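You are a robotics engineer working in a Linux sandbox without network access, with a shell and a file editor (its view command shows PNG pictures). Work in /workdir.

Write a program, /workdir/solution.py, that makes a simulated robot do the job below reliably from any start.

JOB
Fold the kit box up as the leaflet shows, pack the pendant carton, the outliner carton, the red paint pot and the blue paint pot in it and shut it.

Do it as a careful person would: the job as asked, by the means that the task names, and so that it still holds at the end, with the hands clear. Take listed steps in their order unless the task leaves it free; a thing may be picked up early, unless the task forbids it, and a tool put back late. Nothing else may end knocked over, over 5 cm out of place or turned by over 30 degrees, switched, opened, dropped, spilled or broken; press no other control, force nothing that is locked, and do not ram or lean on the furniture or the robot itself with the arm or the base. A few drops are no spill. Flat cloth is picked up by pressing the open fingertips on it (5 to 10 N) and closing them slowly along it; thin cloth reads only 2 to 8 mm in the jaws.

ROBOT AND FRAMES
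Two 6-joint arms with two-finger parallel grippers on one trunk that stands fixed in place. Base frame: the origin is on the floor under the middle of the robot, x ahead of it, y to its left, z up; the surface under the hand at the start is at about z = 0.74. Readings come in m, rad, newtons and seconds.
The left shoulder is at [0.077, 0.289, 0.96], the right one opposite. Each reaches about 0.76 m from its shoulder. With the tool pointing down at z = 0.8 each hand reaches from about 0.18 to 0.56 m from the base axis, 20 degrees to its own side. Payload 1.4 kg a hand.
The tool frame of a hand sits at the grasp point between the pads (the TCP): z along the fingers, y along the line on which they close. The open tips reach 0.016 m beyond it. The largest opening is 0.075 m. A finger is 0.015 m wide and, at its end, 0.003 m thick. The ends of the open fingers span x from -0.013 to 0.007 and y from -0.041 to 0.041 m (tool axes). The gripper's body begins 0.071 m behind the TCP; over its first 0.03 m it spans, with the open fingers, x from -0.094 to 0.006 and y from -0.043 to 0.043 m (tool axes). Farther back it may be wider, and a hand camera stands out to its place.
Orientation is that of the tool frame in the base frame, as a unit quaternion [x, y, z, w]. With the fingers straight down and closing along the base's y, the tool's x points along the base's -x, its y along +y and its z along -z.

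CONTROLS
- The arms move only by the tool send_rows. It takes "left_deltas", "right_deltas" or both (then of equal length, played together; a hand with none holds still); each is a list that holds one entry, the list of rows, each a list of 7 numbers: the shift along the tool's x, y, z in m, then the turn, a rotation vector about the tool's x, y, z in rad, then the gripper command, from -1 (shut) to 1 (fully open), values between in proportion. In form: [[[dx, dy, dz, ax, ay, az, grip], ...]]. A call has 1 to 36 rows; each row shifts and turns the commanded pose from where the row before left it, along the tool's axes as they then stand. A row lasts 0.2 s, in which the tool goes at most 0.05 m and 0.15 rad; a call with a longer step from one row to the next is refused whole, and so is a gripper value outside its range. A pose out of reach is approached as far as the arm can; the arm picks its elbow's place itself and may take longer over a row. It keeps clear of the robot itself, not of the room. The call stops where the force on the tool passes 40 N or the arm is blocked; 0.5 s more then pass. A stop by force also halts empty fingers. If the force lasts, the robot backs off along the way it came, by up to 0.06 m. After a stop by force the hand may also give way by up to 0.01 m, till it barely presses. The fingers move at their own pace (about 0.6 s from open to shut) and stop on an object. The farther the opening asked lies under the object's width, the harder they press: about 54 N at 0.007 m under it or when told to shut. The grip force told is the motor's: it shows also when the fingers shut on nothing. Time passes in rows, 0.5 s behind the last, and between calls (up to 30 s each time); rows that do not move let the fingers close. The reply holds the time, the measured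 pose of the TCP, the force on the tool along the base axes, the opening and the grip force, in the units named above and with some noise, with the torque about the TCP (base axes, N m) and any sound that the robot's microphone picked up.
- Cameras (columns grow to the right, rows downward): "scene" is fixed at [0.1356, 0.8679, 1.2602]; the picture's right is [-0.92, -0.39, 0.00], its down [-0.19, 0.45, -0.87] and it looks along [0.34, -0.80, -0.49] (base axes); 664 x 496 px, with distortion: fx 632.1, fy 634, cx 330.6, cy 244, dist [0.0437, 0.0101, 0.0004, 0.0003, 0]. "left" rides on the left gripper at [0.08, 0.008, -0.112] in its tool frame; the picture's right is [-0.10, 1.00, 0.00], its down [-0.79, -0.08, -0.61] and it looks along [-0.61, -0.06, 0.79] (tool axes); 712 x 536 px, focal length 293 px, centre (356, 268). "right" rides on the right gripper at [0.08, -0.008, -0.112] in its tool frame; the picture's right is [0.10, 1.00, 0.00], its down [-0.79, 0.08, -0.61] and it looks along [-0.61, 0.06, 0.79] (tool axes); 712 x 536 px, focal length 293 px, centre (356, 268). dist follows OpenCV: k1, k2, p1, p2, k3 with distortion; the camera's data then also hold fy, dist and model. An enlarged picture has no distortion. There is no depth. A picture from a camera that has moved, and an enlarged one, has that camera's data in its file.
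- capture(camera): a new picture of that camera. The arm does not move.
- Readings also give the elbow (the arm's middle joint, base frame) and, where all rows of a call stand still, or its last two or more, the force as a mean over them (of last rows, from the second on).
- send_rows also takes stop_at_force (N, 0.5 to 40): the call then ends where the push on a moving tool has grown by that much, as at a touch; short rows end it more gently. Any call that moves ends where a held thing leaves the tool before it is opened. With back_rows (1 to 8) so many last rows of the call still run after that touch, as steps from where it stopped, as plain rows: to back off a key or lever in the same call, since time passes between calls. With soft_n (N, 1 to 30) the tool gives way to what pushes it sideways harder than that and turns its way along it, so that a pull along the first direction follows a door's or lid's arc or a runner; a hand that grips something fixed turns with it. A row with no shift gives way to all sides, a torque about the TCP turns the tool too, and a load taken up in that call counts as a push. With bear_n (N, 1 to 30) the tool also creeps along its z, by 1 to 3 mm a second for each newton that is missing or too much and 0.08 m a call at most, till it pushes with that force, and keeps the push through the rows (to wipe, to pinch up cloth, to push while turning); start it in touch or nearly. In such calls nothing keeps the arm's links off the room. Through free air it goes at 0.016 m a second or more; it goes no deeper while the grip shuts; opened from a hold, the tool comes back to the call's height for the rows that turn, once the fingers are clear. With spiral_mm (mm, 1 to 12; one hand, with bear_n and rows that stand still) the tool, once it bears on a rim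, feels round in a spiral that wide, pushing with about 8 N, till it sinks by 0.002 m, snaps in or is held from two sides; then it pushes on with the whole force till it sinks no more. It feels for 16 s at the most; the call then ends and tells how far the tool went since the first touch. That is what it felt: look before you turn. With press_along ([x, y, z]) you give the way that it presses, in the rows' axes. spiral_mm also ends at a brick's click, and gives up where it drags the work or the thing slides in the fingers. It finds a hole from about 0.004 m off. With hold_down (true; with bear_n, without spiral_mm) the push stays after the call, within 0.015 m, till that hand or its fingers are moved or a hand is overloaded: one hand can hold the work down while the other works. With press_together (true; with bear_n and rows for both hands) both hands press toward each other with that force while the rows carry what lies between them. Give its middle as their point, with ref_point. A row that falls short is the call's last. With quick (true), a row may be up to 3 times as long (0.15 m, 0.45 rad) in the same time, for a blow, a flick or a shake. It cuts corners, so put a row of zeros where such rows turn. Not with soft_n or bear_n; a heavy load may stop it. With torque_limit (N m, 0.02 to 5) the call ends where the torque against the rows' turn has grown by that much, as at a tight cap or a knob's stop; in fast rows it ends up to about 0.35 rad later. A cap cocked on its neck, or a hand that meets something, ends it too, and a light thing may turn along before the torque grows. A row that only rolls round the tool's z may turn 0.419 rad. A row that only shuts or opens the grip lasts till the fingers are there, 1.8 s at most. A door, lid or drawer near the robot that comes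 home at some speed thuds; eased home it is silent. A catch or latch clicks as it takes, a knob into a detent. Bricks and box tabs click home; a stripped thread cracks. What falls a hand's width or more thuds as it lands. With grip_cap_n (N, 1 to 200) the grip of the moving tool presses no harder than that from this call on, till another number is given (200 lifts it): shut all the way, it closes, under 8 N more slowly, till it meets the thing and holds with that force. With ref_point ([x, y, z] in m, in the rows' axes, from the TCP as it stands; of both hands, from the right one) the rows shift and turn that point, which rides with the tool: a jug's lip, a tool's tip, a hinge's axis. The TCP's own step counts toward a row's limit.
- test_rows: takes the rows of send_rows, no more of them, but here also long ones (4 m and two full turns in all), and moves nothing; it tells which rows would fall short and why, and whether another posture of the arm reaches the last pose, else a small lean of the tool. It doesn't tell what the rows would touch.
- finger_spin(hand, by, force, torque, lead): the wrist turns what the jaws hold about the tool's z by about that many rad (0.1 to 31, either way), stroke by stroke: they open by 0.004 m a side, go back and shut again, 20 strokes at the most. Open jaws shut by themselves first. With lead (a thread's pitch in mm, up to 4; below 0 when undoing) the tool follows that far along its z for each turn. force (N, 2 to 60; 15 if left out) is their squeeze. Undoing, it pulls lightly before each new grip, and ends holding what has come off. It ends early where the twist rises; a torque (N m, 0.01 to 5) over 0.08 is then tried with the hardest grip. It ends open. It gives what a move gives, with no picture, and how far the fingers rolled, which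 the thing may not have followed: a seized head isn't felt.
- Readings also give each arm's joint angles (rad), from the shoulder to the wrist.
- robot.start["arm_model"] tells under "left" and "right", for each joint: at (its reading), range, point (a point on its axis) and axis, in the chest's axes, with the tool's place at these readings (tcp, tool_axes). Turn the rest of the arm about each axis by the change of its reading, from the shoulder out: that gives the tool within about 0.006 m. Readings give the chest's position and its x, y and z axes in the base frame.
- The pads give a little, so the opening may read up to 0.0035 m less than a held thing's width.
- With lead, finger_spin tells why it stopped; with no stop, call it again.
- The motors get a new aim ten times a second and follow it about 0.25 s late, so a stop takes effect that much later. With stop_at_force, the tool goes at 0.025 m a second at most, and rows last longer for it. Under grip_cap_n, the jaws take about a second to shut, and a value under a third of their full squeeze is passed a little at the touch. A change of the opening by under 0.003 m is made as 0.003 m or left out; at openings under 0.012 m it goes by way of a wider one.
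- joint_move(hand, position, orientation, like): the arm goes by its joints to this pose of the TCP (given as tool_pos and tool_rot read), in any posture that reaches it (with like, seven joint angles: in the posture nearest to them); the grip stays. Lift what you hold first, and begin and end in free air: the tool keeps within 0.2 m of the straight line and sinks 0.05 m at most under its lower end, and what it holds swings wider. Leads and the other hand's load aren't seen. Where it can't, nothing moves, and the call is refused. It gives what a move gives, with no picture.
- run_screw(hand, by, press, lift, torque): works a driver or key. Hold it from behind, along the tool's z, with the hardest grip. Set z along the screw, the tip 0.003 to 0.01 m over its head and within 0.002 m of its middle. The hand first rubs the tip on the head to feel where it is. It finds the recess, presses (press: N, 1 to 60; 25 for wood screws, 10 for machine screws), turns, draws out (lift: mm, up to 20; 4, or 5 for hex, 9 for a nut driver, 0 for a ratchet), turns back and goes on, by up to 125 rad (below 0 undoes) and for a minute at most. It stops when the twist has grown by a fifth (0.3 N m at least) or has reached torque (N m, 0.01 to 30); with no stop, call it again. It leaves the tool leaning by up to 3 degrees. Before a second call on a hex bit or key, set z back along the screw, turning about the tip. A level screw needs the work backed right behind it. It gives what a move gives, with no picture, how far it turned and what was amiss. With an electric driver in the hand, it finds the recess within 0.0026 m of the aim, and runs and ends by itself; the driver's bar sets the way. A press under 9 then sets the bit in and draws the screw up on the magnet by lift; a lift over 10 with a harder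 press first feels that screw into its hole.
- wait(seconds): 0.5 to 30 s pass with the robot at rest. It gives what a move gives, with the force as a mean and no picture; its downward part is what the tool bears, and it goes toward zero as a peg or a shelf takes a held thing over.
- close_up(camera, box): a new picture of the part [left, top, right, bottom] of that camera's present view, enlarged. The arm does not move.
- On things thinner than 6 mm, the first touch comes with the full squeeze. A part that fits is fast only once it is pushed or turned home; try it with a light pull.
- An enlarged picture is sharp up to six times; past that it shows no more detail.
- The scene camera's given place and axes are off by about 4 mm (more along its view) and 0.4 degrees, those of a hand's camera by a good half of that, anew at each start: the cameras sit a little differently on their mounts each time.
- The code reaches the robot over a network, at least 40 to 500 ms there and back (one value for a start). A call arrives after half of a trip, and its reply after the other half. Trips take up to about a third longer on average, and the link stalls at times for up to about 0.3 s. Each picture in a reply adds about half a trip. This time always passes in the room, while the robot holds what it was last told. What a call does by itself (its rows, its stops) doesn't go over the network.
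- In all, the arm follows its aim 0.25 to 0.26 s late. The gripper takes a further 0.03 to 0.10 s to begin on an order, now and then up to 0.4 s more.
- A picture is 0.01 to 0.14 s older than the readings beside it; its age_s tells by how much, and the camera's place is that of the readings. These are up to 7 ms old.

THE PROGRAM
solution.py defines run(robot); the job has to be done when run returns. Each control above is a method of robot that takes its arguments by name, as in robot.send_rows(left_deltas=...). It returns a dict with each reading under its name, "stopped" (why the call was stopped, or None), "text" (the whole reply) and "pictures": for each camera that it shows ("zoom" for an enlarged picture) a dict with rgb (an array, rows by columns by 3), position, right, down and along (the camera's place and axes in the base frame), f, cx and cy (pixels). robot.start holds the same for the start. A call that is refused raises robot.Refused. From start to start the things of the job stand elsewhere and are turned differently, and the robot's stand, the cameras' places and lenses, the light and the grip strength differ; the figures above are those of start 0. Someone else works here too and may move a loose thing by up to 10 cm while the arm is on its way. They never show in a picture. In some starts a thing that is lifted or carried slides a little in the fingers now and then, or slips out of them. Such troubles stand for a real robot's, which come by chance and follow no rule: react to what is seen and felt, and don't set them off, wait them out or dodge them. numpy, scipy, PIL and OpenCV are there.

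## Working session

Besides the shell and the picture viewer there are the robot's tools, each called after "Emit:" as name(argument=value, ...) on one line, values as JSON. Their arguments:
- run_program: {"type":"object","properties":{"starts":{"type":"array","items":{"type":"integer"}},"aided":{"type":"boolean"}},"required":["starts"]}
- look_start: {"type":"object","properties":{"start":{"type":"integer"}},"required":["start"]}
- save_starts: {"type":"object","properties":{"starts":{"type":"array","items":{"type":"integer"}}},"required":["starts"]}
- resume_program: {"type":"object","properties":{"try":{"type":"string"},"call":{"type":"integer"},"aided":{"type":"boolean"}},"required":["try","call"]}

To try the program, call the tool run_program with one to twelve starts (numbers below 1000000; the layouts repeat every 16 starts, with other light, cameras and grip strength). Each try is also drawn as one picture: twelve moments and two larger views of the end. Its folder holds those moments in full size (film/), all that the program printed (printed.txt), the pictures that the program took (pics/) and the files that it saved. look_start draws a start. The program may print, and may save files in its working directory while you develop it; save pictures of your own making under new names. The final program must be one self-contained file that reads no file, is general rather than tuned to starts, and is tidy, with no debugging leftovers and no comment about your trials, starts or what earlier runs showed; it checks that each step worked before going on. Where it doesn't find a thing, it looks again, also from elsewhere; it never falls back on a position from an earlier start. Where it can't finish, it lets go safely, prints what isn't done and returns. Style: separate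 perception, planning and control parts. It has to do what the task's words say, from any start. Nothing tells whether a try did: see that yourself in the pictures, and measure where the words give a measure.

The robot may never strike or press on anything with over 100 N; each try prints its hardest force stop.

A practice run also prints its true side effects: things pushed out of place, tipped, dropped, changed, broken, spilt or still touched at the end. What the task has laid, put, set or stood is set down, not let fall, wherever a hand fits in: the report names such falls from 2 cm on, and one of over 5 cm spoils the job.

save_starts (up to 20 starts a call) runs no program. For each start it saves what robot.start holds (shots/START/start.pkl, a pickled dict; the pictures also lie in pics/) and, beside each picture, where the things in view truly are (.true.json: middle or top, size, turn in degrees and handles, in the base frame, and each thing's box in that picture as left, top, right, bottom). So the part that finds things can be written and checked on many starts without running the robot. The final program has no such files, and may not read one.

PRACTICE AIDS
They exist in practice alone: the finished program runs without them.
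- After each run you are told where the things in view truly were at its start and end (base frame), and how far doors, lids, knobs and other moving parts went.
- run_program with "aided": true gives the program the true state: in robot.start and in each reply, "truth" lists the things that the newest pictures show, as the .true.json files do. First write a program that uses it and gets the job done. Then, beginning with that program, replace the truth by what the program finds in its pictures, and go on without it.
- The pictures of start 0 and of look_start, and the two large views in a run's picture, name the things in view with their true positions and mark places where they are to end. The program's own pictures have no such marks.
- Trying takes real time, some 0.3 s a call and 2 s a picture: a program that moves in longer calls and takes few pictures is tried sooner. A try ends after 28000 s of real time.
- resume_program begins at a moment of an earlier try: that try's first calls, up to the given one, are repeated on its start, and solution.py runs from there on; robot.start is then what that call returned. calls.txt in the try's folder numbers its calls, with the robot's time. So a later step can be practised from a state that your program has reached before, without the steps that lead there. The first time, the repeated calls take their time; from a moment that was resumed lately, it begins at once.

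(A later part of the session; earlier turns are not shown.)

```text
truly, at the start (base frame, m): kit box middle [0.476, 0.111, 0.741], turned 11.0 degrees; pendant carton middle [0.465, -0.229, 0.75], turned 135.0 degrees; kit box inside top [0.475, 0.112, 0.743], turned 11.0 degrees; outliner carton middle [0.503, -0.137, 0.75], turned 15.0 degrees; red paint pot middle [0.488, -0.309, 0.752], turned -92.0 degrees; blue paint pot middle [0.64, -0.234, 0.752], turned -90.0 degrees; kit box left side middle [0.374, 0.092, 0.741], turned to -0.0 degrees (shut 90.0, open 0.0); kit box left front ear middle [0.394, -0.014, 0.741], turned to -0.0 degrees (shut 90.0, open 0.0); kit box left back ear middle [0.354, 0.197, 0.741], turned to 0.0 degrees (shut 90.0, open 0.0); kit box front wall middle [0.496, 0.004, 0.741], turned to -0.0 degrees (shut 90.0, open 0.0); kit box wall top middle [0.501, -0.025, 0.741], turned to -0.0 degrees (shut 90.0, open 0.0); kit box inner wall middle [0.507, -0.054, 0.741], turned to -0.0 degrees (shut 90.0, open 0.0); kit box back wall middle [0.455, 0.217, 0.741], turned to -0.0 degrees (shut 90.0, open 0.0); kit box left lid wing middle [0.345, 0.304, 0.741], turned to 0.0 degrees (shut 90.0, open 0.0); kit box right side middle [0.577, 0.13, 0.741], turned to -0.0 degrees (shut 90.0, open 0.0); kit box lid middle [0.436, 0.318, 0.741], turned to 0.0 degrees (shut 90.0, open 0.0)
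truly, at the end (base frame, m): kit box middle [0.37, 0.01, 0.741], turned -16.0 degrees; kit box left back ear middle [0.346, 0.098, 0.768], turned to 89.8 degrees (shut 90.0, open 0.0); kit box wall top middle [0.348, -0.066, 0.795], turned to 77.2 degrees (shut 90.0, open 0.0); kit box front wall middle [0.347, -0.069, 0.768], turned to 89.6 degrees (shut 90.0, open 0.0); kit box back wall middle [0.393, 0.089, 0.768], turned to 87.8 degrees (shut 90.0, open 0.0); kit box inner wall middle [0.349, -0.062, 0.77], turned to 101.9 degrees (shut 90.0, open 0.0); kit box lid flap middle [0.35, -0.058, 0.766], turned to 85.1 degrees (shut 90.0, open 0.0); kit box left lid wing middle [0.301, 0.034, 0.771], turned to 88.1 degrees (shut 90.0, open 0.0); kit box left side middle [0.296, 0.031, 0.768], turned to 89.7 degrees (shut 90.0, open 0.0); kit box lid middle [0.372, 0.016, 0.791], turned to 94.7 degrees (shut 90.0, open 0.0); kit box right side middle [0.443, -0.011, 0.768], turned to 89.7 degrees (shut 90.0, open 0.0); kit box right lid wing middle [0.439, -0.006, 0.771], turned to 92.8 degrees (shut 90.0, open 0.0)
truly, parts that move: kit box left side turns from 90 (shut) to 0 (open) degrees: -0 at the start, -0 to 135.9 on the way, 89.7 at the end; kit box left front ear turns from 90 (shut) to 0 (open) degrees: -0 at the start, -2.9 to 159.3 on the way, 89.6 at the end; kit box left back ear turns from 90 (shut) to 0 (open) degrees: 0 at the start, -2.9 to 160 on the way, 89.8 at the end; kit box front wall turns from 90 (shut) to 0 (open) degrees: -0 at the start, -0.3 to 91.6 on the way, 89.6 at the end; kit box wall top turns from 90 (shut) to 0 (open) degrees: -0 at the start, -0.1 to 79.9 on the way, 77.2 at the end; kit box inner wall turns from 90 (shut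) to 0 (open) degrees: -0 at the start, -0 to 124.2 on the way, 101.9 at the end; kit box back wall turns from 90 (shut) to 0 (open) degrees: -0 at the start, -1.3 to 90.5 on the way, 87.8 at the end; kit box left lid wing turns from 90 (shut) to 0 (open) degrees: 0 at the start, 0 to 152.3 on the way, 88.1 at the end

start 4: the program ran to its end; ended at 2247 s after 1045 calls; force stops 0; side effects: none; picture: runs/055_start4/film.png
truly, at the start (base frame, m): kit box middle [0.327, 0.16, 0.741], turned -4.0 degrees; pendant carton middle [0.49, 0.003, 0.75], turned 132.0 degrees; kit box inside top [0.327, 0.162, 0.743], turned -4.0 degrees; outliner carton middle [0.422, -0.104, 0.75], turned 100.0 degrees; red paint pot middle [0.301, -0.139, 0.752], turned -104.0 degrees; blue paint pot middle [0.543, -0.153, 0.752], turned 22.0 degrees; kit box left side middle [0.224, 0.167, 0.741], turned to -0.0 degrees (shut 90.0, open 0.0); kit box front wall middle [0.321, 0.052, 0.741], turned to -0.0 degrees (shut 90.0, open 0.0); kit box left front ear middle [0.218, 0.059, 0.741], turned to -0.0 degrees (shut 90.0, open 0.0); kit box back wall middle [0.334, 0.268, 0.741], turned to -0.0 degrees (shut 90.0, open 0.0); kit box wall top middle [0.319, 0.022, 0.741], turned to -0.0 degrees (shut 90.0, open 0.0); kit box right side middle [0.43, 0.154, 0.741], turned to -0.0 degrees (shut 90.0, open 0.0); kit box inner wall middle [0.317, -0.007, 0.741], turned to -0.0 degrees (shut 90.0, open 0.0); kit box left back ear middle [0.231, 0.274, 0.741], turned to 0.0 degrees (shut 90.0, open 0.0); kit box right front ear middle [0.423, 0.046, 0.741], turned to -0.0 degrees (shut 90.0, open 0.0); kit box right back ear middle [0.437, 0.261, 0.741],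 turned to 0.0 degrees (shut 90.0, open 0.0)
truly, at the end (base frame, m): kit box middle [0.372, 0.013, 0.741], turned -2.0 degrees; kit box back wall middle [0.375, 0.095, 0.768], turned to 87.8 degrees (shut 90.0, open 0.0); kit box wall top middle [0.369, -0.066, 0.795], turned to 87.4 degrees (shut 90.0, open 0.0); kit box front wall middle [0.369, -0.069, 0.768], turned to 89.5 degrees (shut 90.0, open 0.0); kit box inner wall middle [0.369, -0.062, 0.769], turned to 91.8 degrees (shut 90.0, open 0.0); kit box lid flap middle [0.369, -0.057, 0.766], turned to 85.1 degrees (shut 90.0, open 0.0); kit box left lid wing middle [0.302, 0.02, 0.771], turned to 95.8 degrees (shut 90.0, open 0.0); kit box left side middle [0.295, 0.015, 0.768], turned to 89.7 degrees (shut 90.0, open 0.0); kit box lid middle [0.372, 0.02, 0.791], turned to 94.7 degrees (shut 90.0, open 0.0); kit box right lid wing middle [0.444, 0.015, 0.771], turned to 90.7 degrees (shut 90.0, open 0.0); kit box right side middle [0.448, 0.01, 0.768], turned to 89.7 degrees (shut 90.0, open 0.0)
truly, parts that move: kit box left side turns from 90 (shut) to 0 (open) degrees: -0 at the start, -0 to 137 on the way, 89.7 at the end; kit box front wall turns from 90 (shut) to 0 (open) degrees: -0 at the start, -0.2 to 91 on the way, 89.5 at the end; kit box left front ear turns from 90 (shut) to 0 (open) degrees: -0 at the start, -4.8 to 157.8 on the way, 89.6 at the end; kit box back wall turns from 90 (shut) to 0 (open) degrees: -0 at the start, -1.6 to 90.5 on the way, 87.8 at the end; kit box wall top turns from 90 (shut) to 0 (open) degrees: -0 at the start, -1 to 90.2 on the way, 87.4 at the end; kit box right side turns from 90 (shut) to 0 (open) degrees: -0 at the start, -0 to 137.2 on the way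, 89.7 at the end; kit box inner wall turns from 90 (shut) to 0 (open) degrees: -0 at the start, -0.1 to 122.8 on the way, 91.8 at the end; kit box left back ear turns from 90 (shut) to 0 (open) degrees: 0 at the start, -4.8 to 156.1 on the way, 89.5 at the end

start 6: the program ran to its end; ended at 2246 s after 1004 calls; force stops 0; side effects: none; picture: runs/055_start6/film.png
truly, at the start (base frame, m): kit box middle [0.419, 0.052, 0.741], turned 30.0 degrees; pendant carton middle [0.592, -0.243, 0.75], turned -132.0 degrees; kit box inside top [0.418, 0.054, 0.743], turned 30.0 degrees; outliner carton middle [0.389, -0.195, 0.75], turned -139.0 degrees; red paint pot middle [0.241, -0.331, 0.752], turned 29.0 degrees; blue paint pot middle [0.491, -0.184, 0.752], turned -90.0 degrees; kit box left back ear middle [0.275, 0.093, 0.741], turned to 0.0 degrees (shut 90.0, open 0.0); kit box left side middle [0.329, 0.0, 0.741], turned to -0.0 degrees (shut 90.0, open 0.0); kit box back wall middle [0.364, 0.146, 0.741], turned to -0.0 degrees (shut 90.0, open 0.0); kit box left lid wing middle [0.231, 0.191, 0.741], turned to 0.0 degrees (shut 90.0, open 0.0); kit box left front ear middle [0.383, -0.093, 0.741], turned to -0.0 degrees (shut 90.0, open 0.0); kit box lid middle [0.312, 0.235, 0.741], turned to -0.0 degrees (shut 90.0, open 0.0); kit box front wall middle [0.473, -0.041, 0.741], turned to -0.0 degrees (shut 90.0, open 0.0); kit box right back ear middle [0.454, 0.197, 0.741], turned to 0.0 degrees (shut 90.0, open 0.0); kit box inner wall middle [0.503, -0.093, 0.741], turned to -0.0 degrees (shut 90.0, open 0.0); kit box right side middle [0.508, 0.104, 0.741], turned to -0.0 degrees (shut 90.0, open 0.0)
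truly, at the end (base frame, m): kit box left back ear middle [0.343, 0.103, 0.768], turned to 89.5 degrees (shut 90.0, open 0.0); kit box wall top middle [0.353, -0.061, 0.795], turned to 87.7 degrees (shut 90.0, open 0.0); kit box back wall middle [0.39, 0.096, 0.768], turned to 87.8 degrees (shut 90.0, open 0.0); kit box front wall middle [0.352, -0.064, 0.768], turned to 89.5 degrees (shut 90.0, open 0.0); kit box inner wall middle [0.354, -0.057, 0.769], turned to 91.5 degrees (shut 90.0, open 0.0); kit box lid flap middle [0.355, -0.053, 0.766], turned to 85.1 degrees (shut 90.0, open 0.0); kit box left lid wing middle [0.304, 0.036, 0.771], turned to 97.0 degrees (shut 90.0, open 0.0); kit box left side middle [0.296, 0.033, 0.768], turned to 89.7 degrees (shut 90.0, open 0.0); kit box lid middle [0.372, 0.023, 0.791], turned to 94.7 degrees (shut 90.0, open 0.0); kit box right lid wing middle [0.443, 0.003, 0.771], turned to 88.1 degrees (shut 90.0, open 0.0); kit box right side middle [0.445, -0.002, 0.768], turned to 89.7 degrees (shut 90.0, open 0.0); cream rosebud middle [0.45, 0.689, 0.806], turned -90.0 degrees
truly, parts that move: kit box left back ear turns from 90 (shut) to 0 (open) degrees: 0 at the start, -7.6 to 141.8 on the way, 89.5 at the end; kit box left side turns from 90 (shut) to 0 (open) degrees: -0 at the start, -0 to 138.4 on the way, 89.7 at the end; kit box back wall turns from 90 (shut) to 0 (open) degrees: -0 at the start, -1.5 to 90.5 on the way, 87.8 at the end; kit box left lid wing turns from 90 (shut) to 0 (open) degrees: 0 at the start, 0 to 163.4 on the way, 97 at the end; kit box left front ear turns from 90 (shut) to 0 (open) degrees: -0 at the start, -7.7 to 160.1 on the way, 89.6 at the end; kit box lid turns from 90 (shut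) to 0 (open) degrees: -0 at the start, -0.5 to 94.7 on the way, 94.7 at the end; kit box front wall turns from 90 (shut) to 0 (open) degrees: -0 at the start, -0.3 to 90.9 on the way, 89.5 at the end; kit box right back ear turns from 90 (shut) to 0 (open) degrees: 0 at the start, -8.3 to 138.1 on the way, 89.5 at the end

start 8: the program ran to its end; ended at 2751 s after 1138 calls; force stops 0; side effects: kit liner on the floor; kit liner was dropped, not set down; picture: runs/055_start8/film.png
truly, at the start (base frame, m): kit box middle [0.436, 0.082, 0.741], turned 164.0 degrees; pendant carton middle [0.544, -0.275, 0.75], turned 136.0 degrees; kit box inside top [0.436, 0.08, 0.743], turned 164.0 degrees; outliner carton middle [0.332, -0.347, 0.75], turned 82.0 degrees; red paint pot middle [0.407, -0.347, 0.752], turned -13.0 degrees; blue paint pot middle [0.471, -0.435, 0.752], turned -120.0 degrees; kit box right back ear middle [0.308, 0.007, 0.741], turned to 0.0 degrees (shut 90.0, open 0.0); kit box right lid wing middle [0.288, -0.099, 0.741], turned to 0.0 degrees (shut 90.0, open 0.0); kit box back wall middle [0.407, -0.022, 0.741], turned to -0.0 degrees (shut 90.0, open 0.0); kit box right side middle [0.337, 0.11, 0.741], turned to -0.0 degrees (shut 90.0, open 0.0); kit box lid middle [0.378, -0.121, 0.741], turned to 0.0 degrees (shut 90.0, open 0.0); kit box lid flap middle [0.351, -0.216, 0.741], turned to 0.0 degrees (shut 90.0, open 0.0); kit box left lid wing middle [0.466, -0.15, 0.741], turned to 0.0 degrees (shut 90.0, open 0.0); kit box left back ear middle [0.506, -0.05, 0.741], turned to 0.0 degrees (shut 90.0, open 0.0); kit box right front ear middle [0.367, 0.214, 0.741], turned to -0.0 degrees (shut 90.0,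 open 0.0); kit box left side middle [0.536, 0.053, 0.741], turned to -0.0 degrees (shut 90.0, open 0.0)
truly, at the end (base frame, m): kit box middle [0.377, -0.011, 0.741], turned -178.0 degrees; outliner carton middle [0.336, -0.254, 0.014], turned 27.0 degrees; kit box right back ear middle [0.332, -0.091, 0.768], turned to 89.5 degrees (shut 90.0, open 0.0); kit box back wall middle [0.379, -0.094, 0.768], turned to 87.8 degrees (shut 90.0, open 0.0); kit box right front ear middle [0.327, 0.066, 0.768], turned to 89.6 degrees (shut 90.0, open 0.0); kit box wall top middle [0.375, 0.067, 0.795], turned to 83.3 degrees (shut 90.0, open 0.0); kit box front wall middle [0.375, 0.071, 0.768], turned to 89.5 degrees (shut 90.0, open 0.0); kit box inner wall middle [0.375, 0.064, 0.769], turned to 95.8 degrees (shut 90.0, open 0.0); kit box lid flap middle [0.375, 0.059, 0.766], turned to 85.1 degrees (shut 90.0, open 0.0); kit box right lid wing middle [0.307, -0.018, 0.771], turned to 93.6 degrees (shut 90.0, open 0.0); kit box right side middle [0.3, -0.013, 0.768], turned to 89.7 degrees (shut 90.0, open 0.0); kit box lid middle [0.377, -0.018, 0.791], turned to 94.7 degrees (shut 90.0, open 0.0); kit box left lid wing middle [0.447, -0.014, 0.771], turned to 95.5 degrees (shut 90.0, open 0.0); kit box left side middle [0.454, -0.009, 0.768], turned to 89.7 degrees (shut 90.0, open 0.0)
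truly, parts that move: kit box right back ear turns from 90 (shut) to 0 (open) degrees: 0 at the start, -1.5 to 152.5 on the way, 89.5 at the end; kit box right lid wing turns from 90 (shut) to 0 (open) degrees: 0 at the start, 0 to 157.5 on the way, 93.6 at the end; kit box back wall turns from 90 (shut) to 0 (open) degrees: -0 at the start, -1.5 to 90.5 on the way, 87.8 at the end; kit box right side turns from 90 (shut) to 0 (open) degrees: -0 at the start, -0 to 135.1 on the way, 89.7 at the end; kit box lid turns from 90 (shut) to 0 (open) degrees: 0 at the start, -0.5 to 94.7 on the way, 94.7 at the end; kit box lid flap turns from 90 (shut) to 0 (open) degrees: 0 at the start, 0 to 114.8 on the way, 85.1 at the end; kit box left lid wing turns from 90 (shut) to 0 (open) degrees: 0 at the start, 0 to 160.5 on the way, 95.5 at the end; kit box left back ear turns from 90 (shut) to 0 (open) degrees: 0 at the start, -12.5 to 149.3 on the way, 89.5 at the end

start 9: the program ran to its end; ended at 2133 s after 968 calls; force stops 2, the hardest at 40 N; side effects: none; picture: runs/055_start9/film.png
truly, at the start (base frame, m): kit box middle [0.352, 0.036, 0.741], turned 2.0 degrees; pendant carton middle [0.513, -0.124, 0.75], turned -108.0 degrees; kit box inside top [0.352, 0.038, 0.743], turned 2.0 degrees; outliner carton middle [0.46, -0.248, 0.75], turned 120.0 degrees; red paint pot middle [0.482, -0.34, 0.752], turned 46.0 degrees; blue paint pot middle [0.301, -0.224, 0.752], turned -71.0 degrees; kit box left side middle [0.249, 0.033, 0.741], turned to -0.0 degrees (shut 90.0, open 0.0); kit box left front ear middle [0.252, -0.075, 0.741], turned to -0.0 degrees (shut 90.0, open 0.0); kit box front wall middle [0.355, -0.072, 0.741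], turned to -0.0 degrees (shut 90.0, open 0.0); kit box left back ear middle [0.246, 0.14, 0.741], turned to 0.0 degrees (shut 90.0, open 0.0); kit box back wall middle [0.348, 0.144, 0.741], turned to -0.0 degrees (shut 90.0, open 0.0); kit box wall top middle [0.356, -0.102, 0.741], turned to -0.0 degrees (shut 90.0, open 0.0); kit box inner wall middle [0.357, -0.132, 0.741], turned to -0.0 degrees (shut 90.0, open 0.0); kit box right side middle [0.455, 0.039, 0.741], turned to -0.0 degrees (shut 90.0, open 0.0); kit box right front ear middle [0.458, -0.068, 0.741], turned to -0.0 degrees (shut 90.0, open 0.0); kit box right back ear middle [0.451, 0.147, 0.741], turned to 0.0 degrees (shut 90.0, open 0.0)
truly, at the end (base frame, m): kit box wall top middle [0.356, -0.062, 0.795], turned to 78.2 degrees (shut 90.0, open 0.0); kit box back wall middle [0.389, 0.096, 0.768], turned to 87.8 degrees (shut 90.0, open 0.0); kit box front wall middle [0.356, -0.065, 0.768], turned to 89.6 degrees (shut 90.0, open 0.0); kit box inner wall middle [0.357, -0.058, 0.77], turned to 100.9 degrees (shut 90.0, open 0.0); kit box lid flap middle [0.358, -0.053, 0.766], turned to 85.1 degrees (shut 90.0, open 0.0); kit box left lid wing middle [0.305, 0.034, 0.771], turned to 96.8 degrees (shut 90.0, open 0.0); kit box left side middle [0.297, 0.031, 0.768], turned to 89.7 degrees (shut 90.0, open 0.0); kit box lid middle [0.374, 0.022, 0.791], turned to 94.7 degrees (shut 90.0, open 0.0); kit box right side middle [0.447, 0.0, 0.768], turned to 89.7 degrees (shut 90.0, open 0.0)
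truly, parts that move: kit box left side turns from 90 (shut) to 0 (open) degrees: -0 at the start, -0 to 139.6 on the way, 89.7 at the end; kit box left front ear turns from 90 (shut) to 0 (open) degrees: -0 at the start, -10.3 to 160.1 on the way, 89.6 at the end; kit box front wall turns from 90 (shut) to 0 (open) degrees: -0 at the start, -0.2 to 91 on the way, 89.6 at the end; kit box left back ear turns from 90 (shut) to 0 (open) degrees: 0 at the start, -10.2 to 156.6 on the way, 89.5 at the end; kit box back wall turns from 90 (shut) to 0 (open) degrees: -0 at the start, -1.6 to 90.5 on the way, 87.8 at the end; kit box wall top turns from 90 (shut) to 0 (open) degrees: -0 at the start, -0.4 to 80.4 on the way, 78.2 at the end; kit box inner wall turns from 90 (shut) to 0 (open) degrees: -0 at the start, -0 to 123.1 on the way, 100.9 at the end; kit box right side turns from 90 (shut) to 0 (open) degrees: -0 at the start, -0 to 136 on the way, 89.7 at the end

start 10: the program ran to its end; ended at 1807 s after 776 calls; force stops 0; side effects: none; picture: runs/055_start10/film.png
truly, at the start (base frame, m): kit box middle [0.324, 0.196, 0.741], turned 79.0 degrees; pendant carton middle [0.501, 0.017, 0.75], turned -64.0 degrees; kit box inside top [0.322, 0.197, 0.743], turned 79.0 degrees; outliner carton middle [0.375, -0.013, 0.75], turned -2.0 degrees; red paint pot middle [0.557, 0.269, 0.752], turned -132.0 degrees; blue paint pot middle [0.252, 0.017, 0.752], turned 84.0 degrees; kit box left side middle [0.304, 0.095, 0.741], turned to -0.0 degrees (shut 90.0, open 0.0); kit box right side middle [0.344, 0.298, 0.741], turned to -0.0 degrees (shut 90.0, open 0.0); kit box back wall middle [0.218, 0.217, 0.741], turned to -0.0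 degrees (shut 90.0, open 0.0); kit box left back ear middle [0.198, 0.116, 0.741], turned to 0.0 degrees (shut 90.0, open 0.0); kit box right back ear middle [0.238, 0.318, 0.741], turned to 0.0 degrees (shut 90.0, open 0.0); kit box left front ear middle [0.409, 0.074, 0.741], turned to -0.0 degrees (shut 90.0, open 0.0); kit box front wall middle [0.43, 0.175, 0.741], turned to -0.0 degrees (shut 90.0, open 0.0); kit box right front ear middle [0.449, 0.276, 0.741], turned to -0.0 degrees (shut 90.0, open 0.0); kit box wall top middle [0.459, 0.169, 0.741], turned to -0.0 degrees (shut 90.0, open 0.0); kit box inner wall middle [0.488, 0.164, 0.741], turned to -0.0 degrees (shut 90.0, open 0.0)
truly, at the end (base frame, m): kit box middle [0.37, 0.038, 0.742], turned 0.0 degrees; pendant carton middle [0.49, 0.359, 0.75], turned -70.0 degrees; kit box inside top [0.37, 0.04, 0.743], turned 0.0 degrees; outliner carton middle [0.231, 0.519, 0.75], turned 91.0 degrees; red paint pot middle [0.557, 0.269, 0.752], turned -132.0 degrees; blue paint pot middle [0.252, 0.017, 0.752], turned 84.0 degrees; kit box left lid wing middle [0.284, 0.253, 0.755], turned to 39.5 degrees (shut 90.0, open 0.0); kit box left back ear middle [0.323, 0.119, 0.769], turned to 84.2 degrees (shut 90.0, open 0.0); kit box lid middle [0.372, 0.249, 0.741], turned to 0.0 degrees (shut 90.0, open 0.0); kit box back wall middle [0.371, 0.146, 0.742], turned to -0.1 degrees (shut 90.0, open 0.0); kit box left side middle [0.293, 0.038, 0.768], turned to 88.8 degrees (shut 90.0, open 0.0); kit box lid flap middle [0.373, 0.347, 0.742], turned to 0.4 degrees (shut 90.0, open 0.0); kit box right back ear middle [0.419, 0.118, 0.769], turned to 85.7 degrees (shut 90.0, open 0.0); kit box right lid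 wing middle [0.443, 0.252, 0.762], turned to 91.3 degrees (shut 90.0, open 0.0); kit box right side middle [0.447, 0.037, 0.768], turned to 88.8 degrees (shut 90.0, open 0.0); kit box left front ear middle [0.322, -0.04, 0.769], turned to 89.6 degrees (shut 90.0, open 0.0)
truly, parts that move: kit box left side turns from 90 (shut) to 0 (open) degrees: -0 at the start, -0 to 136.3 on the way, 88.8 at the end; kit box right side turns from 90 (shut) to 0 (open) degrees: -0 at the start, -0 to 136.3 on the way, 88.8 at the end; kit box back wall turns from 90 (shut) to 0 (open) degrees: -0 at the start, -2.1 to 1.8 on the way, -0.1 at the end; kit box left back ear turns from 90 (shut) to 0 (open) degrees: 0 at the start, -3.1 to 142.5 on the way, 84.2 at the end; kit box right back ear turns from 90 (shut) to 0 (open) degrees: 0 at the start, -3.6 to 147.1 on the way, 85.7 at the end; kit box left front ear turns from 90 (shut) to 0 (open) degrees: -0 at the start, -3.1 to 155.6 on the way, 89.6 at the end; kit box front wall turns from 90 (shut) to 0 (open) degrees: -0 at the start, -0.3 to 92.9 on the way, 89.5 at the end; kit box right front ear turns from 90 (shut) to 0 (open) degrees: -0 at the start, -3.6 to 150.6 on the way, 89.6 at the end

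start 11: the program ran to its end; ended at 2162 s after 949 calls; force stops 0; side effects: none; picture: runs/055_start11/film.png
truly, at the start (base frame, m): kit box middle [0.45, 0.18, 0.741], turned 39.0 degrees; pendant carton middle [0.583, -0.075, 0.75], turned -94.0 degrees; kit box inside top [0.449, 0.182, 0.743], turned 39.0 degrees; outliner carton middle [0.337, 0.026, 0.75], turned 131.0 degrees; red paint pot middle [0.662, -0.046, 0.752], turned 57.0 degrees; blue paint pot middle [0.471, -0.167, 0.752], turned -46.0 degrees; kit box left back ear middle [0.302, 0.2, 0.741], turned to 0.0 degrees (shut 90.0, open 0.0); kit box left side middle [0.369, 0.116, 0.741], turned to -0.0 degrees (shut 90.0, open 0.0); kit box left lid wing middle [0.243, 0.29, 0.741], turned to 0.0 degrees (shut 90.0, open 0.0); kit box back wall middle [0.382, 0.265, 0.741], turned to -0.0 degrees (shut 90.0, open 0.0); kit box lid middle [0.317, 0.345, 0.741], turned to 0.0 degrees (shut 90.0, open 0.0); kit box left front ear middle [0.436, 0.032, 0.741], turned to -0.0 degrees (shut 90.0, open 0.0); kit box right back ear middle [0.463, 0.329, 0.741], turned to 0.0 degrees (shut 90.0, open 0.0); kit box lid flap middle [0.256, 0.422, 0.741], turned to 0.0 degrees (shut 90.0, open 0.0); kit box front wall middle [0.517, 0.096, 0.741], turned to -0.0 degrees (shut 90.0, open 0.0); kit box right lid wing middle [0.387, 0.405, 0.741], turned to 0.0 degrees (shut 90.0, open 0.0)
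truly, at the end (base frame, m): kit box middle [0.37, 0.021, 0.741], turned 0.0 degrees; pendant carton middle [0.343, 0.053, 0.753], turned -1.0 degrees; kit box inside top [0.37, 0.022, 0.743], turned 0.0 degrees; outliner carton middle [0.403, 0.043, 0.753], turned -90.0 degrees; red paint pot middle [0.662, -0.046, 0.752], turned 57.0 degrees; blue paint pot middle [0.525, -0.182, 0.752], turned -46.0 degrees; kit box lid flap middle [0.37, 0.279, 0.868], turned to 62.9 degrees (shut 90.0, open 0.0); kit box left lid wing middle [0.301, 0.206, 0.827], turned to 98.4 degrees (shut 90.0, open 0.0); kit box lid middle [0.37, 0.214, 0.807], turned to -0.3 degrees (shut 90.0, open 0.0); kit box right lid wing middle [0.441, 0.207, 0.827], turned to 91.4 degrees (shut 90.0, open 0.0); kit box left back ear middle [0.322, 0.102, 0.769], turned to 84.2 degrees (shut 90.0, open 0.0); kit box back wall middle [0.37, 0.125, 0.755], turned to 30.7 degrees (shut 90.0, open 0.0); kit box wall top middle [0.37, -0.058, 0.795], turned to 79.8 degrees (shut 90.0, open 0.0); kit box right back ear middle [0.418, 0.101, 0.769], turned to 85.7 degrees (shut 90.0, open 0.0); kit box front wall middle [0.37, -0.061, 0.768], turned to 89.6 degrees (shut 90.0, open 0.0); kit box inner wall middle [0.37, -0.054, 0.77], turned to 99.3 degrees (shut 90.0, open 0.0)
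truly, parts that move: kit box left back ear turns from 90 (shut) to 0 (open) degrees: 0 at the start, -23.3 to 142.7 on the way, 84.2 at the end; kit box left side turns from 90 (shut) to 0 (open) degrees: -0 at the start, -0 to 144.6 on the way, 88.7 at the end; kit box left lid wing turns from 90 (shut) to 0 (open) degrees: 0 at the start, 0 to 164.1 on the way, 98.4 at the end; kit box back wall turns from 90 (shut) to 0 (open) degrees: -0 at the start, -1.4 to 71.3 on the way, 30.7 at the end; kit box lid turns from 90 (shut) to 0 (open) degrees: 0 at the start, -0.4 to 12.7 on the way, -0.3 at the end; kit box left front ear turns from 90 (shut) to 0 (open) degrees: -0 at the start, -23.3 to 156.2 on the way, 89.6 at the end; kit box right back ear turns from 90 (shut) to 0 (open) degrees: 0 at the start, -1.6 to 146.5 on the way, 85.7 at the end; kit box lid flap turns from 90 (shut) to 0 (open) degrees: 0 at the start, 0 to 121.1 on the way, 62.9 at the end

start 14: the program ran to its end; ended at 336 s after 148 calls; force stops 0; side effects: none; picture: runs/055_start14/film.png
truly, at the start (base frame, m): kit box middle [0.343, 0.113, 0.741], turned -29.0 degrees; pendant carton middle [0.319, -0.325, 0.75], turned 14.0 degrees; kit box inside top [0.344, 0.114, 0.743], turned -29.0 degrees; outliner carton middle [0.483, -0.174, 0.75], turned 30.0 degrees; red paint pot middle [0.24, -0.16, 0.752], turned -21.0 degrees; blue paint pot middle [0.243, -0.253, 0.752], turned -8.0 degrees; kit box front wall middle [0.29, 0.018, 0.741], turned to -0.0 degrees (shut 90.0, open 0.0); kit box wall top middle [0.275, -0.008, 0.741], turned to -0.0 degrees (shut 90.0, open 0.0); kit box left front ear middle [0.2, 0.069, 0.741], turned to -0.0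 degrees (shut 90.0, open 0.0); kit box inner wall middle [0.261, -0.034, 0.741], turned to -0.0 degrees (shut 90.0, open 0.0); kit box left side middle [0.253, 0.163, 0.741], turned to -0.0 degrees (shut 90.0, open 0.0); kit box right front ear middle [0.38, -0.031, 0.741], turned to -0.0 degrees (shut 90.0, open 0.0); kit box right side middle [0.433, 0.062, 0.741], turned to -0.0 degrees (shut 90.0, open 0.0); kit box back wall middle [0.396, 0.207, 0.741], turned to -0.0 degrees (shut 90.0, open 0.0); kit box left back ear middle [0.306, 0.257, 0.741], turned to 0.0 degrees (shut 90.0, open 0.0); kit box right back ear middle [0.485, 0.156, 0.741], turned to 0.0 degrees (shut 90.0, open 0.0)
truly, at the end (base frame, m): kit box middle [0.336, 0.12, 0.741], turned -31.0 degrees; pendant carton middle [0.319, -0.325, 0.75], turned 14.0 degrees; kit box inside top [0.337, 0.121, 0.743], turned -31.0 degrees; outliner carton middle [0.483, -0.174, 0.75], turned 30.0 degrees; red paint pot middle [0.24, -0.16, 0.752], turned -21.0 degrees; blue paint pot middle [0.243, -0.253, 0.752], turned -8.0 degrees; kit box left back ear middle [0.302, 0.264, 0.744], turned to 0.4 degrees (shut 90.0, open 0.0); kit box left lid wing middle [0.366, 0.351, 0.742], turned to 0.0 degrees (shut 90.0, open 0.0); kit box left side middle [0.248, 0.172, 0.744], turned to 6.0 degrees (shut 90.0, open 0.0); kit box back wall middle [0.391, 0.213, 0.742], turned to 0.1 degrees (shut 90.0, open 0.0); kit box lid middle [0.444, 0.302, 0.742], turned to -0.2 degrees (shut 90.0, open 0.0); kit box right back ear middle [0.461, 0.171, 0.768], turned to -0.9 degrees (shut 90.0, open 0.0); kit box lid flap middle [0.494, 0.386, 0.742], turned to -0.0 degrees (shut 90.0, open 0.0); kit box left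 front ear middle [0.193, 0.079, 0.744], turned to 0.3 degrees (shut 90.0, open 0.0); kit box right side middle [0.406, 0.079, 0.768], turned to 80.3 degrees (shut 90.0, open 0.0); kit box right lid wing middle [0.525, 0.258, 0.742], turned to 0.0 degrees (shut 90.0, open 0.0)
truly, parts that move: kit box front wall turns from 90 (shut) to 0 (open) degrees: -0 at the start, -0 to 0.4 on the way, 0.3 at the end; kit box wall top turns from 90 (shut) to 0 (open) degrees: -0 at the start, -0 to -0 on the way, -0 at the end; kit box left front ear turns from 90 (shut) to 0 (open) degrees: -0 at the start, -0 to 0.3 on the way, 0.3 at the end; kit box inner wall turns from 90 (shut) to 0 (open) degrees: -0 at the start, -0 to -0 on the way, -0 at the end; kit box left side turns from 90 (shut) to 0 (open) degrees: -0 at the start, -0 to 13.2 on the way, 6 at the end; kit box right front ear turns from 90 (shut) to 0 (open) degrees: -0 at the start, -3.7 to -0 on the way, -0.9 at the end; kit box right side turns from 90 (shut) to 0 (open) degrees: -0 at the start, -0 to 136.4 on the way, 80.3 at the end; kit box back wall turns from 90 (shut) to 0 (open) degrees: -0 at the start, -0 to 0.3 on the way, 0.1 at the end

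start 15: the program ran to its end; ended at 1647 s after 733 calls; force stops 0; side effects: none; picture: runs/055_start15/film.png
truly, at the start (base frame, m): kit box middle [0.491, 0.007, 0.741], turned -23.0 degrees; pendant carton middle [0.368, -0.182, 0.75], turned -115.0 degrees; kit box inside top [0.492, 0.009, 0.743], turned -23.0 degrees; outliner carton middle [0.358, -0.311, 0.75], turned -156.0 degrees; red paint pot middle [0.659, -0.175, 0.752], turned -70.0 degrees; blue paint pot middle [0.579, -0.286, 0.752], turned 83.0 degrees; kit box left front ear middle [0.354, -0.052, 0.741], turned to -0.0 degrees (shut 90.0, open 0.0); kit box left side middle [0.396, 0.047, 0.741], turned to -0.0 degrees (shut 90.0, open 0.0); kit box inner wall middle [0.426, -0.147, 0.741], turned to 0.0 degrees (shut 90.0, open 0.0); kit box wall top middle [0.437, -0.12, 0.741], turned to -0.0 degrees (shut 90.0, open 0.0); kit box front wall middle [0.449, -0.092, 0.741], turned to -0.0 degrees (shut 90.0, open 0.0); kit box left back ear middle [0.438, 0.146, 0.741], turned to 0.0 degrees (shut 90.0, open 0.0); kit box right front ear middle [0.544, -0.132, 0.741], turned to -0.0 degrees (shut 90.0, open 0.0); kit box back wall middle [0.533, 0.107, 0.741], turned to -0.0 degrees (shut 90.0, open 0.0); kit box left lid wing middle [0.49, 0.241, 0.741], turned to 0.0 degrees (shut 90.0, open 0.0); kit box right side middle [0.586, -0.033, 0.741], turned to -0.0 degrees (shut 90.0, open 0.0)
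truly, at the end (base frame, m): kit box middle [0.367, 0.016, 0.741], turned -12.0 degrees; pendant carton middle [0.467, -0.283, 0.75], turned -110.0 degrees; kit box inside top [0.367, 0.018, 0.743], turned -12.0 degrees; outliner carton middle [0.358, -0.311, 0.75], turned -156.0 degrees; red paint pot middle [0.659, -0.175, 0.752], turned -70.0 degrees; blue paint pot middle [0.579, -0.286, 0.752], turned 83.0 degrees; kit box left lid wing middle [0.319, 0.245, 0.742], turned to 0.1 degrees (shut 90.0, open 0.0); kit box lid flap middle [0.429, 0.319, 0.742], turned to 0.2 degrees (shut 90.0, open 0.0); kit box lid middle [0.409, 0.223, 0.742], turned to -0.1 degrees (shut 90.0, open 0.0); kit box left back ear middle [0.336, 0.105, 0.769], turned to 85.1 degrees (shut 90.0, open 0.0); kit box right lid wing middle [0.48, 0.212, 0.762], turned to 91.9 degrees (shut 90.0, open 0.0); kit box wall top middle [0.351, -0.061, 0.795], turned to 84.2 degrees (shut 90.0, open 0.0); kit box back wall middle [0.388, 0.122, 0.742], turned to 0.0 degrees (shut 90.0, open 0.0); kit box front wall middle [0.35, -0.064, 0.768], turned to 89.5 degrees (shut 90.0, open 0.0); kit box left front ear middle [0.304, -0.051, 0.769], turned to 89.6 degrees (shut 90.0, open 0.0); kit box inner wall middle [0.351, -0.057, 0.769], turned to 95.0 degrees (shut 90.0, open 0.0)
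truly, parts that move: kit box left front ear turns from 90 (shut) to 0 (open) degrees: -0 at the start, -3.9 to 154.2 on the way, 89.6 at the end; kit box left side turns from 90 (shut) to 0 (open) degrees: -0 at the start, -0 to 136.5 on the way, 88.9 at the end; kit box inner wall turns from 90 (shut) to 0 (open) degrees: 0 at the start, -0.1 to 122.5 on the way, 95 at the end; kit box wall top turns from 90 (shut) to 0 (open) degrees: -0 at the start, -0.1 to 86.2 on the way, 84.2 at the end; kit box front wall turns from 90 (shut) to 0 (open) degrees: -0 at the start, -0.3 to 91.1 on the way, 89.5 at the end; kit box left back ear turns from 90 (shut) to 0 (open) degrees: 0 at the start, -3.9 to 145.3 on the way, 85.1 at the end; kit box right front ear turns from 90 (shut) to 0 (open) degrees: -0 at the start, -7.6 to 149.8 on the way, 89.6 at the end; kit box back wall turns from 90 (shut) to 0 (open) degrees: -0 at the start, -1.7 to 2.1 on the way, 0 at the end
```

```bash
cd /workdir; for s in 0 1 2 3 4 6 8 9 10 11 14 15; do echo "### $s: $(grep -c . runs/055_start$s/log.txt) lines"; grep -E "Trying again|TROUBLE|Traceback|Error|DONE|STOP|parking" runs/055_start$s/log.txt | cut -c1-150 | uniq -c; done
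```

```text
### 0: 202 lines
      1 STOP 268 stopped in row 4 (right hand): the force on the tool passed its limit at 40 N (the reading
      1 Trying again: the right arm did not get through: stopped in row 4 (right hand): the force on the tool passed its limit at 40 N (the readings are from 
      1 STOP 334 stopped in row 3 (right hand): the held thing left the tool; the commanded pose is now the
      1 Trying again: the red paint pot is not where it should be
      1 DONE
### 1: 192 lines
      1 Trying again: the right arm did not get through: row 1 (row 1: the arm would meet the other arm; short by 0.003 m and 0.017 rad)
      1 Trying again: the red paint pot is not in the jaws
      1 Trying again: the blue paint pot is not where it should be
      1 DONE
### 2: 102 lines
      1 Trying again: the right arm did not get through: row 5 (row 5: the arm would meet the robot's body; short by 0.012 m and 0.0 rad)
      1 TROUBLE lifting the wing+ did not work
### 3: 194 lines
      1 STOP 770 stopped in row 3 (left hand): the held thing left the tool; the commanded pose is now the 
      1 STOP 862 stopped in row 3 (left hand): the held thing left the tool; the commanded pose is now the 
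      1 STOP 864 stopped in row 3 (left hand): the held thing left the tool; the commanded pose is now the 
      1 DONE
### 4: 184 lines
      1 Trying again: the outliner carton is not where it should be
      1 STOP 700 stopped in row 3 (left hand): the held thing left the tool; the commanded pose is now the 
      1 DONE
### 6: 171 lines
      1 Trying again: the right arm did not get through: row 2 (row 2: the arm would meet the other arm; short by 0.005 m and 0.0 rad)
      1 STOP 620 stopped in row 3 (left hand): the held thing left the tool; the commanded pose is now the 
      1 STOP 623 stopped in row 3 (left hand): the held thing left the tool; the commanded pose is now the 
      1 STOP 716 stopped in row 3 (left hand): the held thing left the tool; the commanded pose is now the 
      1 DONE
### 8: 190 lines
      1 Trying again: the outliner carton is not where it should be
      1 Trying again: the right arm did not get through: row 23 (row 23: the arm would meet the other arm; short by 0.021 m and 0.017 rad)
      1 Trying again: the outliner carton is not where it should be
      1 DONE
### 9: 178 lines
      1 STOP 601 stopped in row 2 (left hand): the force on the tool passed its limit at 40 N (the readings
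      1 Trying again: the left arm did not get through: stopped in row 2 (left hand): the force on the tool passed its limit at 40 N (the readings are from af
      1 Trying again: the left arm did not get through: row 1 (row 1: the arm would meet the robot's body; short by 0.005 m and 0.07 rad)
      1 STOP 628 stopped in row 2 (left hand): the force on the tool passed its limit at 40 N (the readings
      1 Trying again: the left arm did not get through: stopped in row 2 (left hand): the force on the tool passed its limit at 40 N (the readings are from af
      1 Trying again: the left arm did not get through: row 3 (row 3: the arm would meet the robot's body; short by 0.003 m and 0.105 rad)
      1 Trying again: the left arm did not get through: row 1 (row 1: the arm would meet the robot's body; short by 0.003 m and 0.07 rad)
      1 DONE
### 10: 112 lines
      1 STOP 185 stopped in row 3 (left hand): the held thing left the tool; the commanded pose is now the 
      1 Trying again: the left arm did not get through: row 1 (row 1: the arm would meet the robot's body; short by 0.003 m and 0.052 rad)
      1 Trying again: the left arm did not get through: row 1 (row 1: the arm would meet the robot's body; short by 0.004 m and 0.052 rad)
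      1 Trying again: the left arm did not get through: row 1 (row 1: the arm would meet the robot's body; short by 0.003 m and 0.052 rad)
      1 TROUBLE the box is not to be seen as it should be
      1 parking the left arm did not get through: row 1 (row 1: the arm would meet the robot's body; short by 0.015 m and 0.105 rad)
### 11: 144 lines
      1 STOP 670 stopped in row 3 (left hand): the held thing left the tool; the commanded pose is now the 
      1 Trying again: the pendant carton is not where it should be
      1 TROUBLE no hand can move the red paint pot
### 14: 20 lines
      1 STOP 107 stopped in row 3 (right hand): the held thing left the tool; the commanded pose is now the
      1 Trying again: the left arm did not get through: row 11 (row 11: the arm would meet the robot's body; short by 0.004 m and 0.087 rad)
      1 Trying again: the left arm did not get through: row 1 (row 1: the arm would meet the robot's body; short by 0.003 m and 0.105 rad)
      1 Trying again: the left arm did not get through: row 1 (row 1: the arm would meet the robot's body; short by 0.009 m and 0.105 rad)
      1 TROUBLE the box is not to be seen as it should be
### 15: 112 lines
      8 Trying again: the hands cannot get at the box
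      1 TROUBLE lifting the wing- did not work
```

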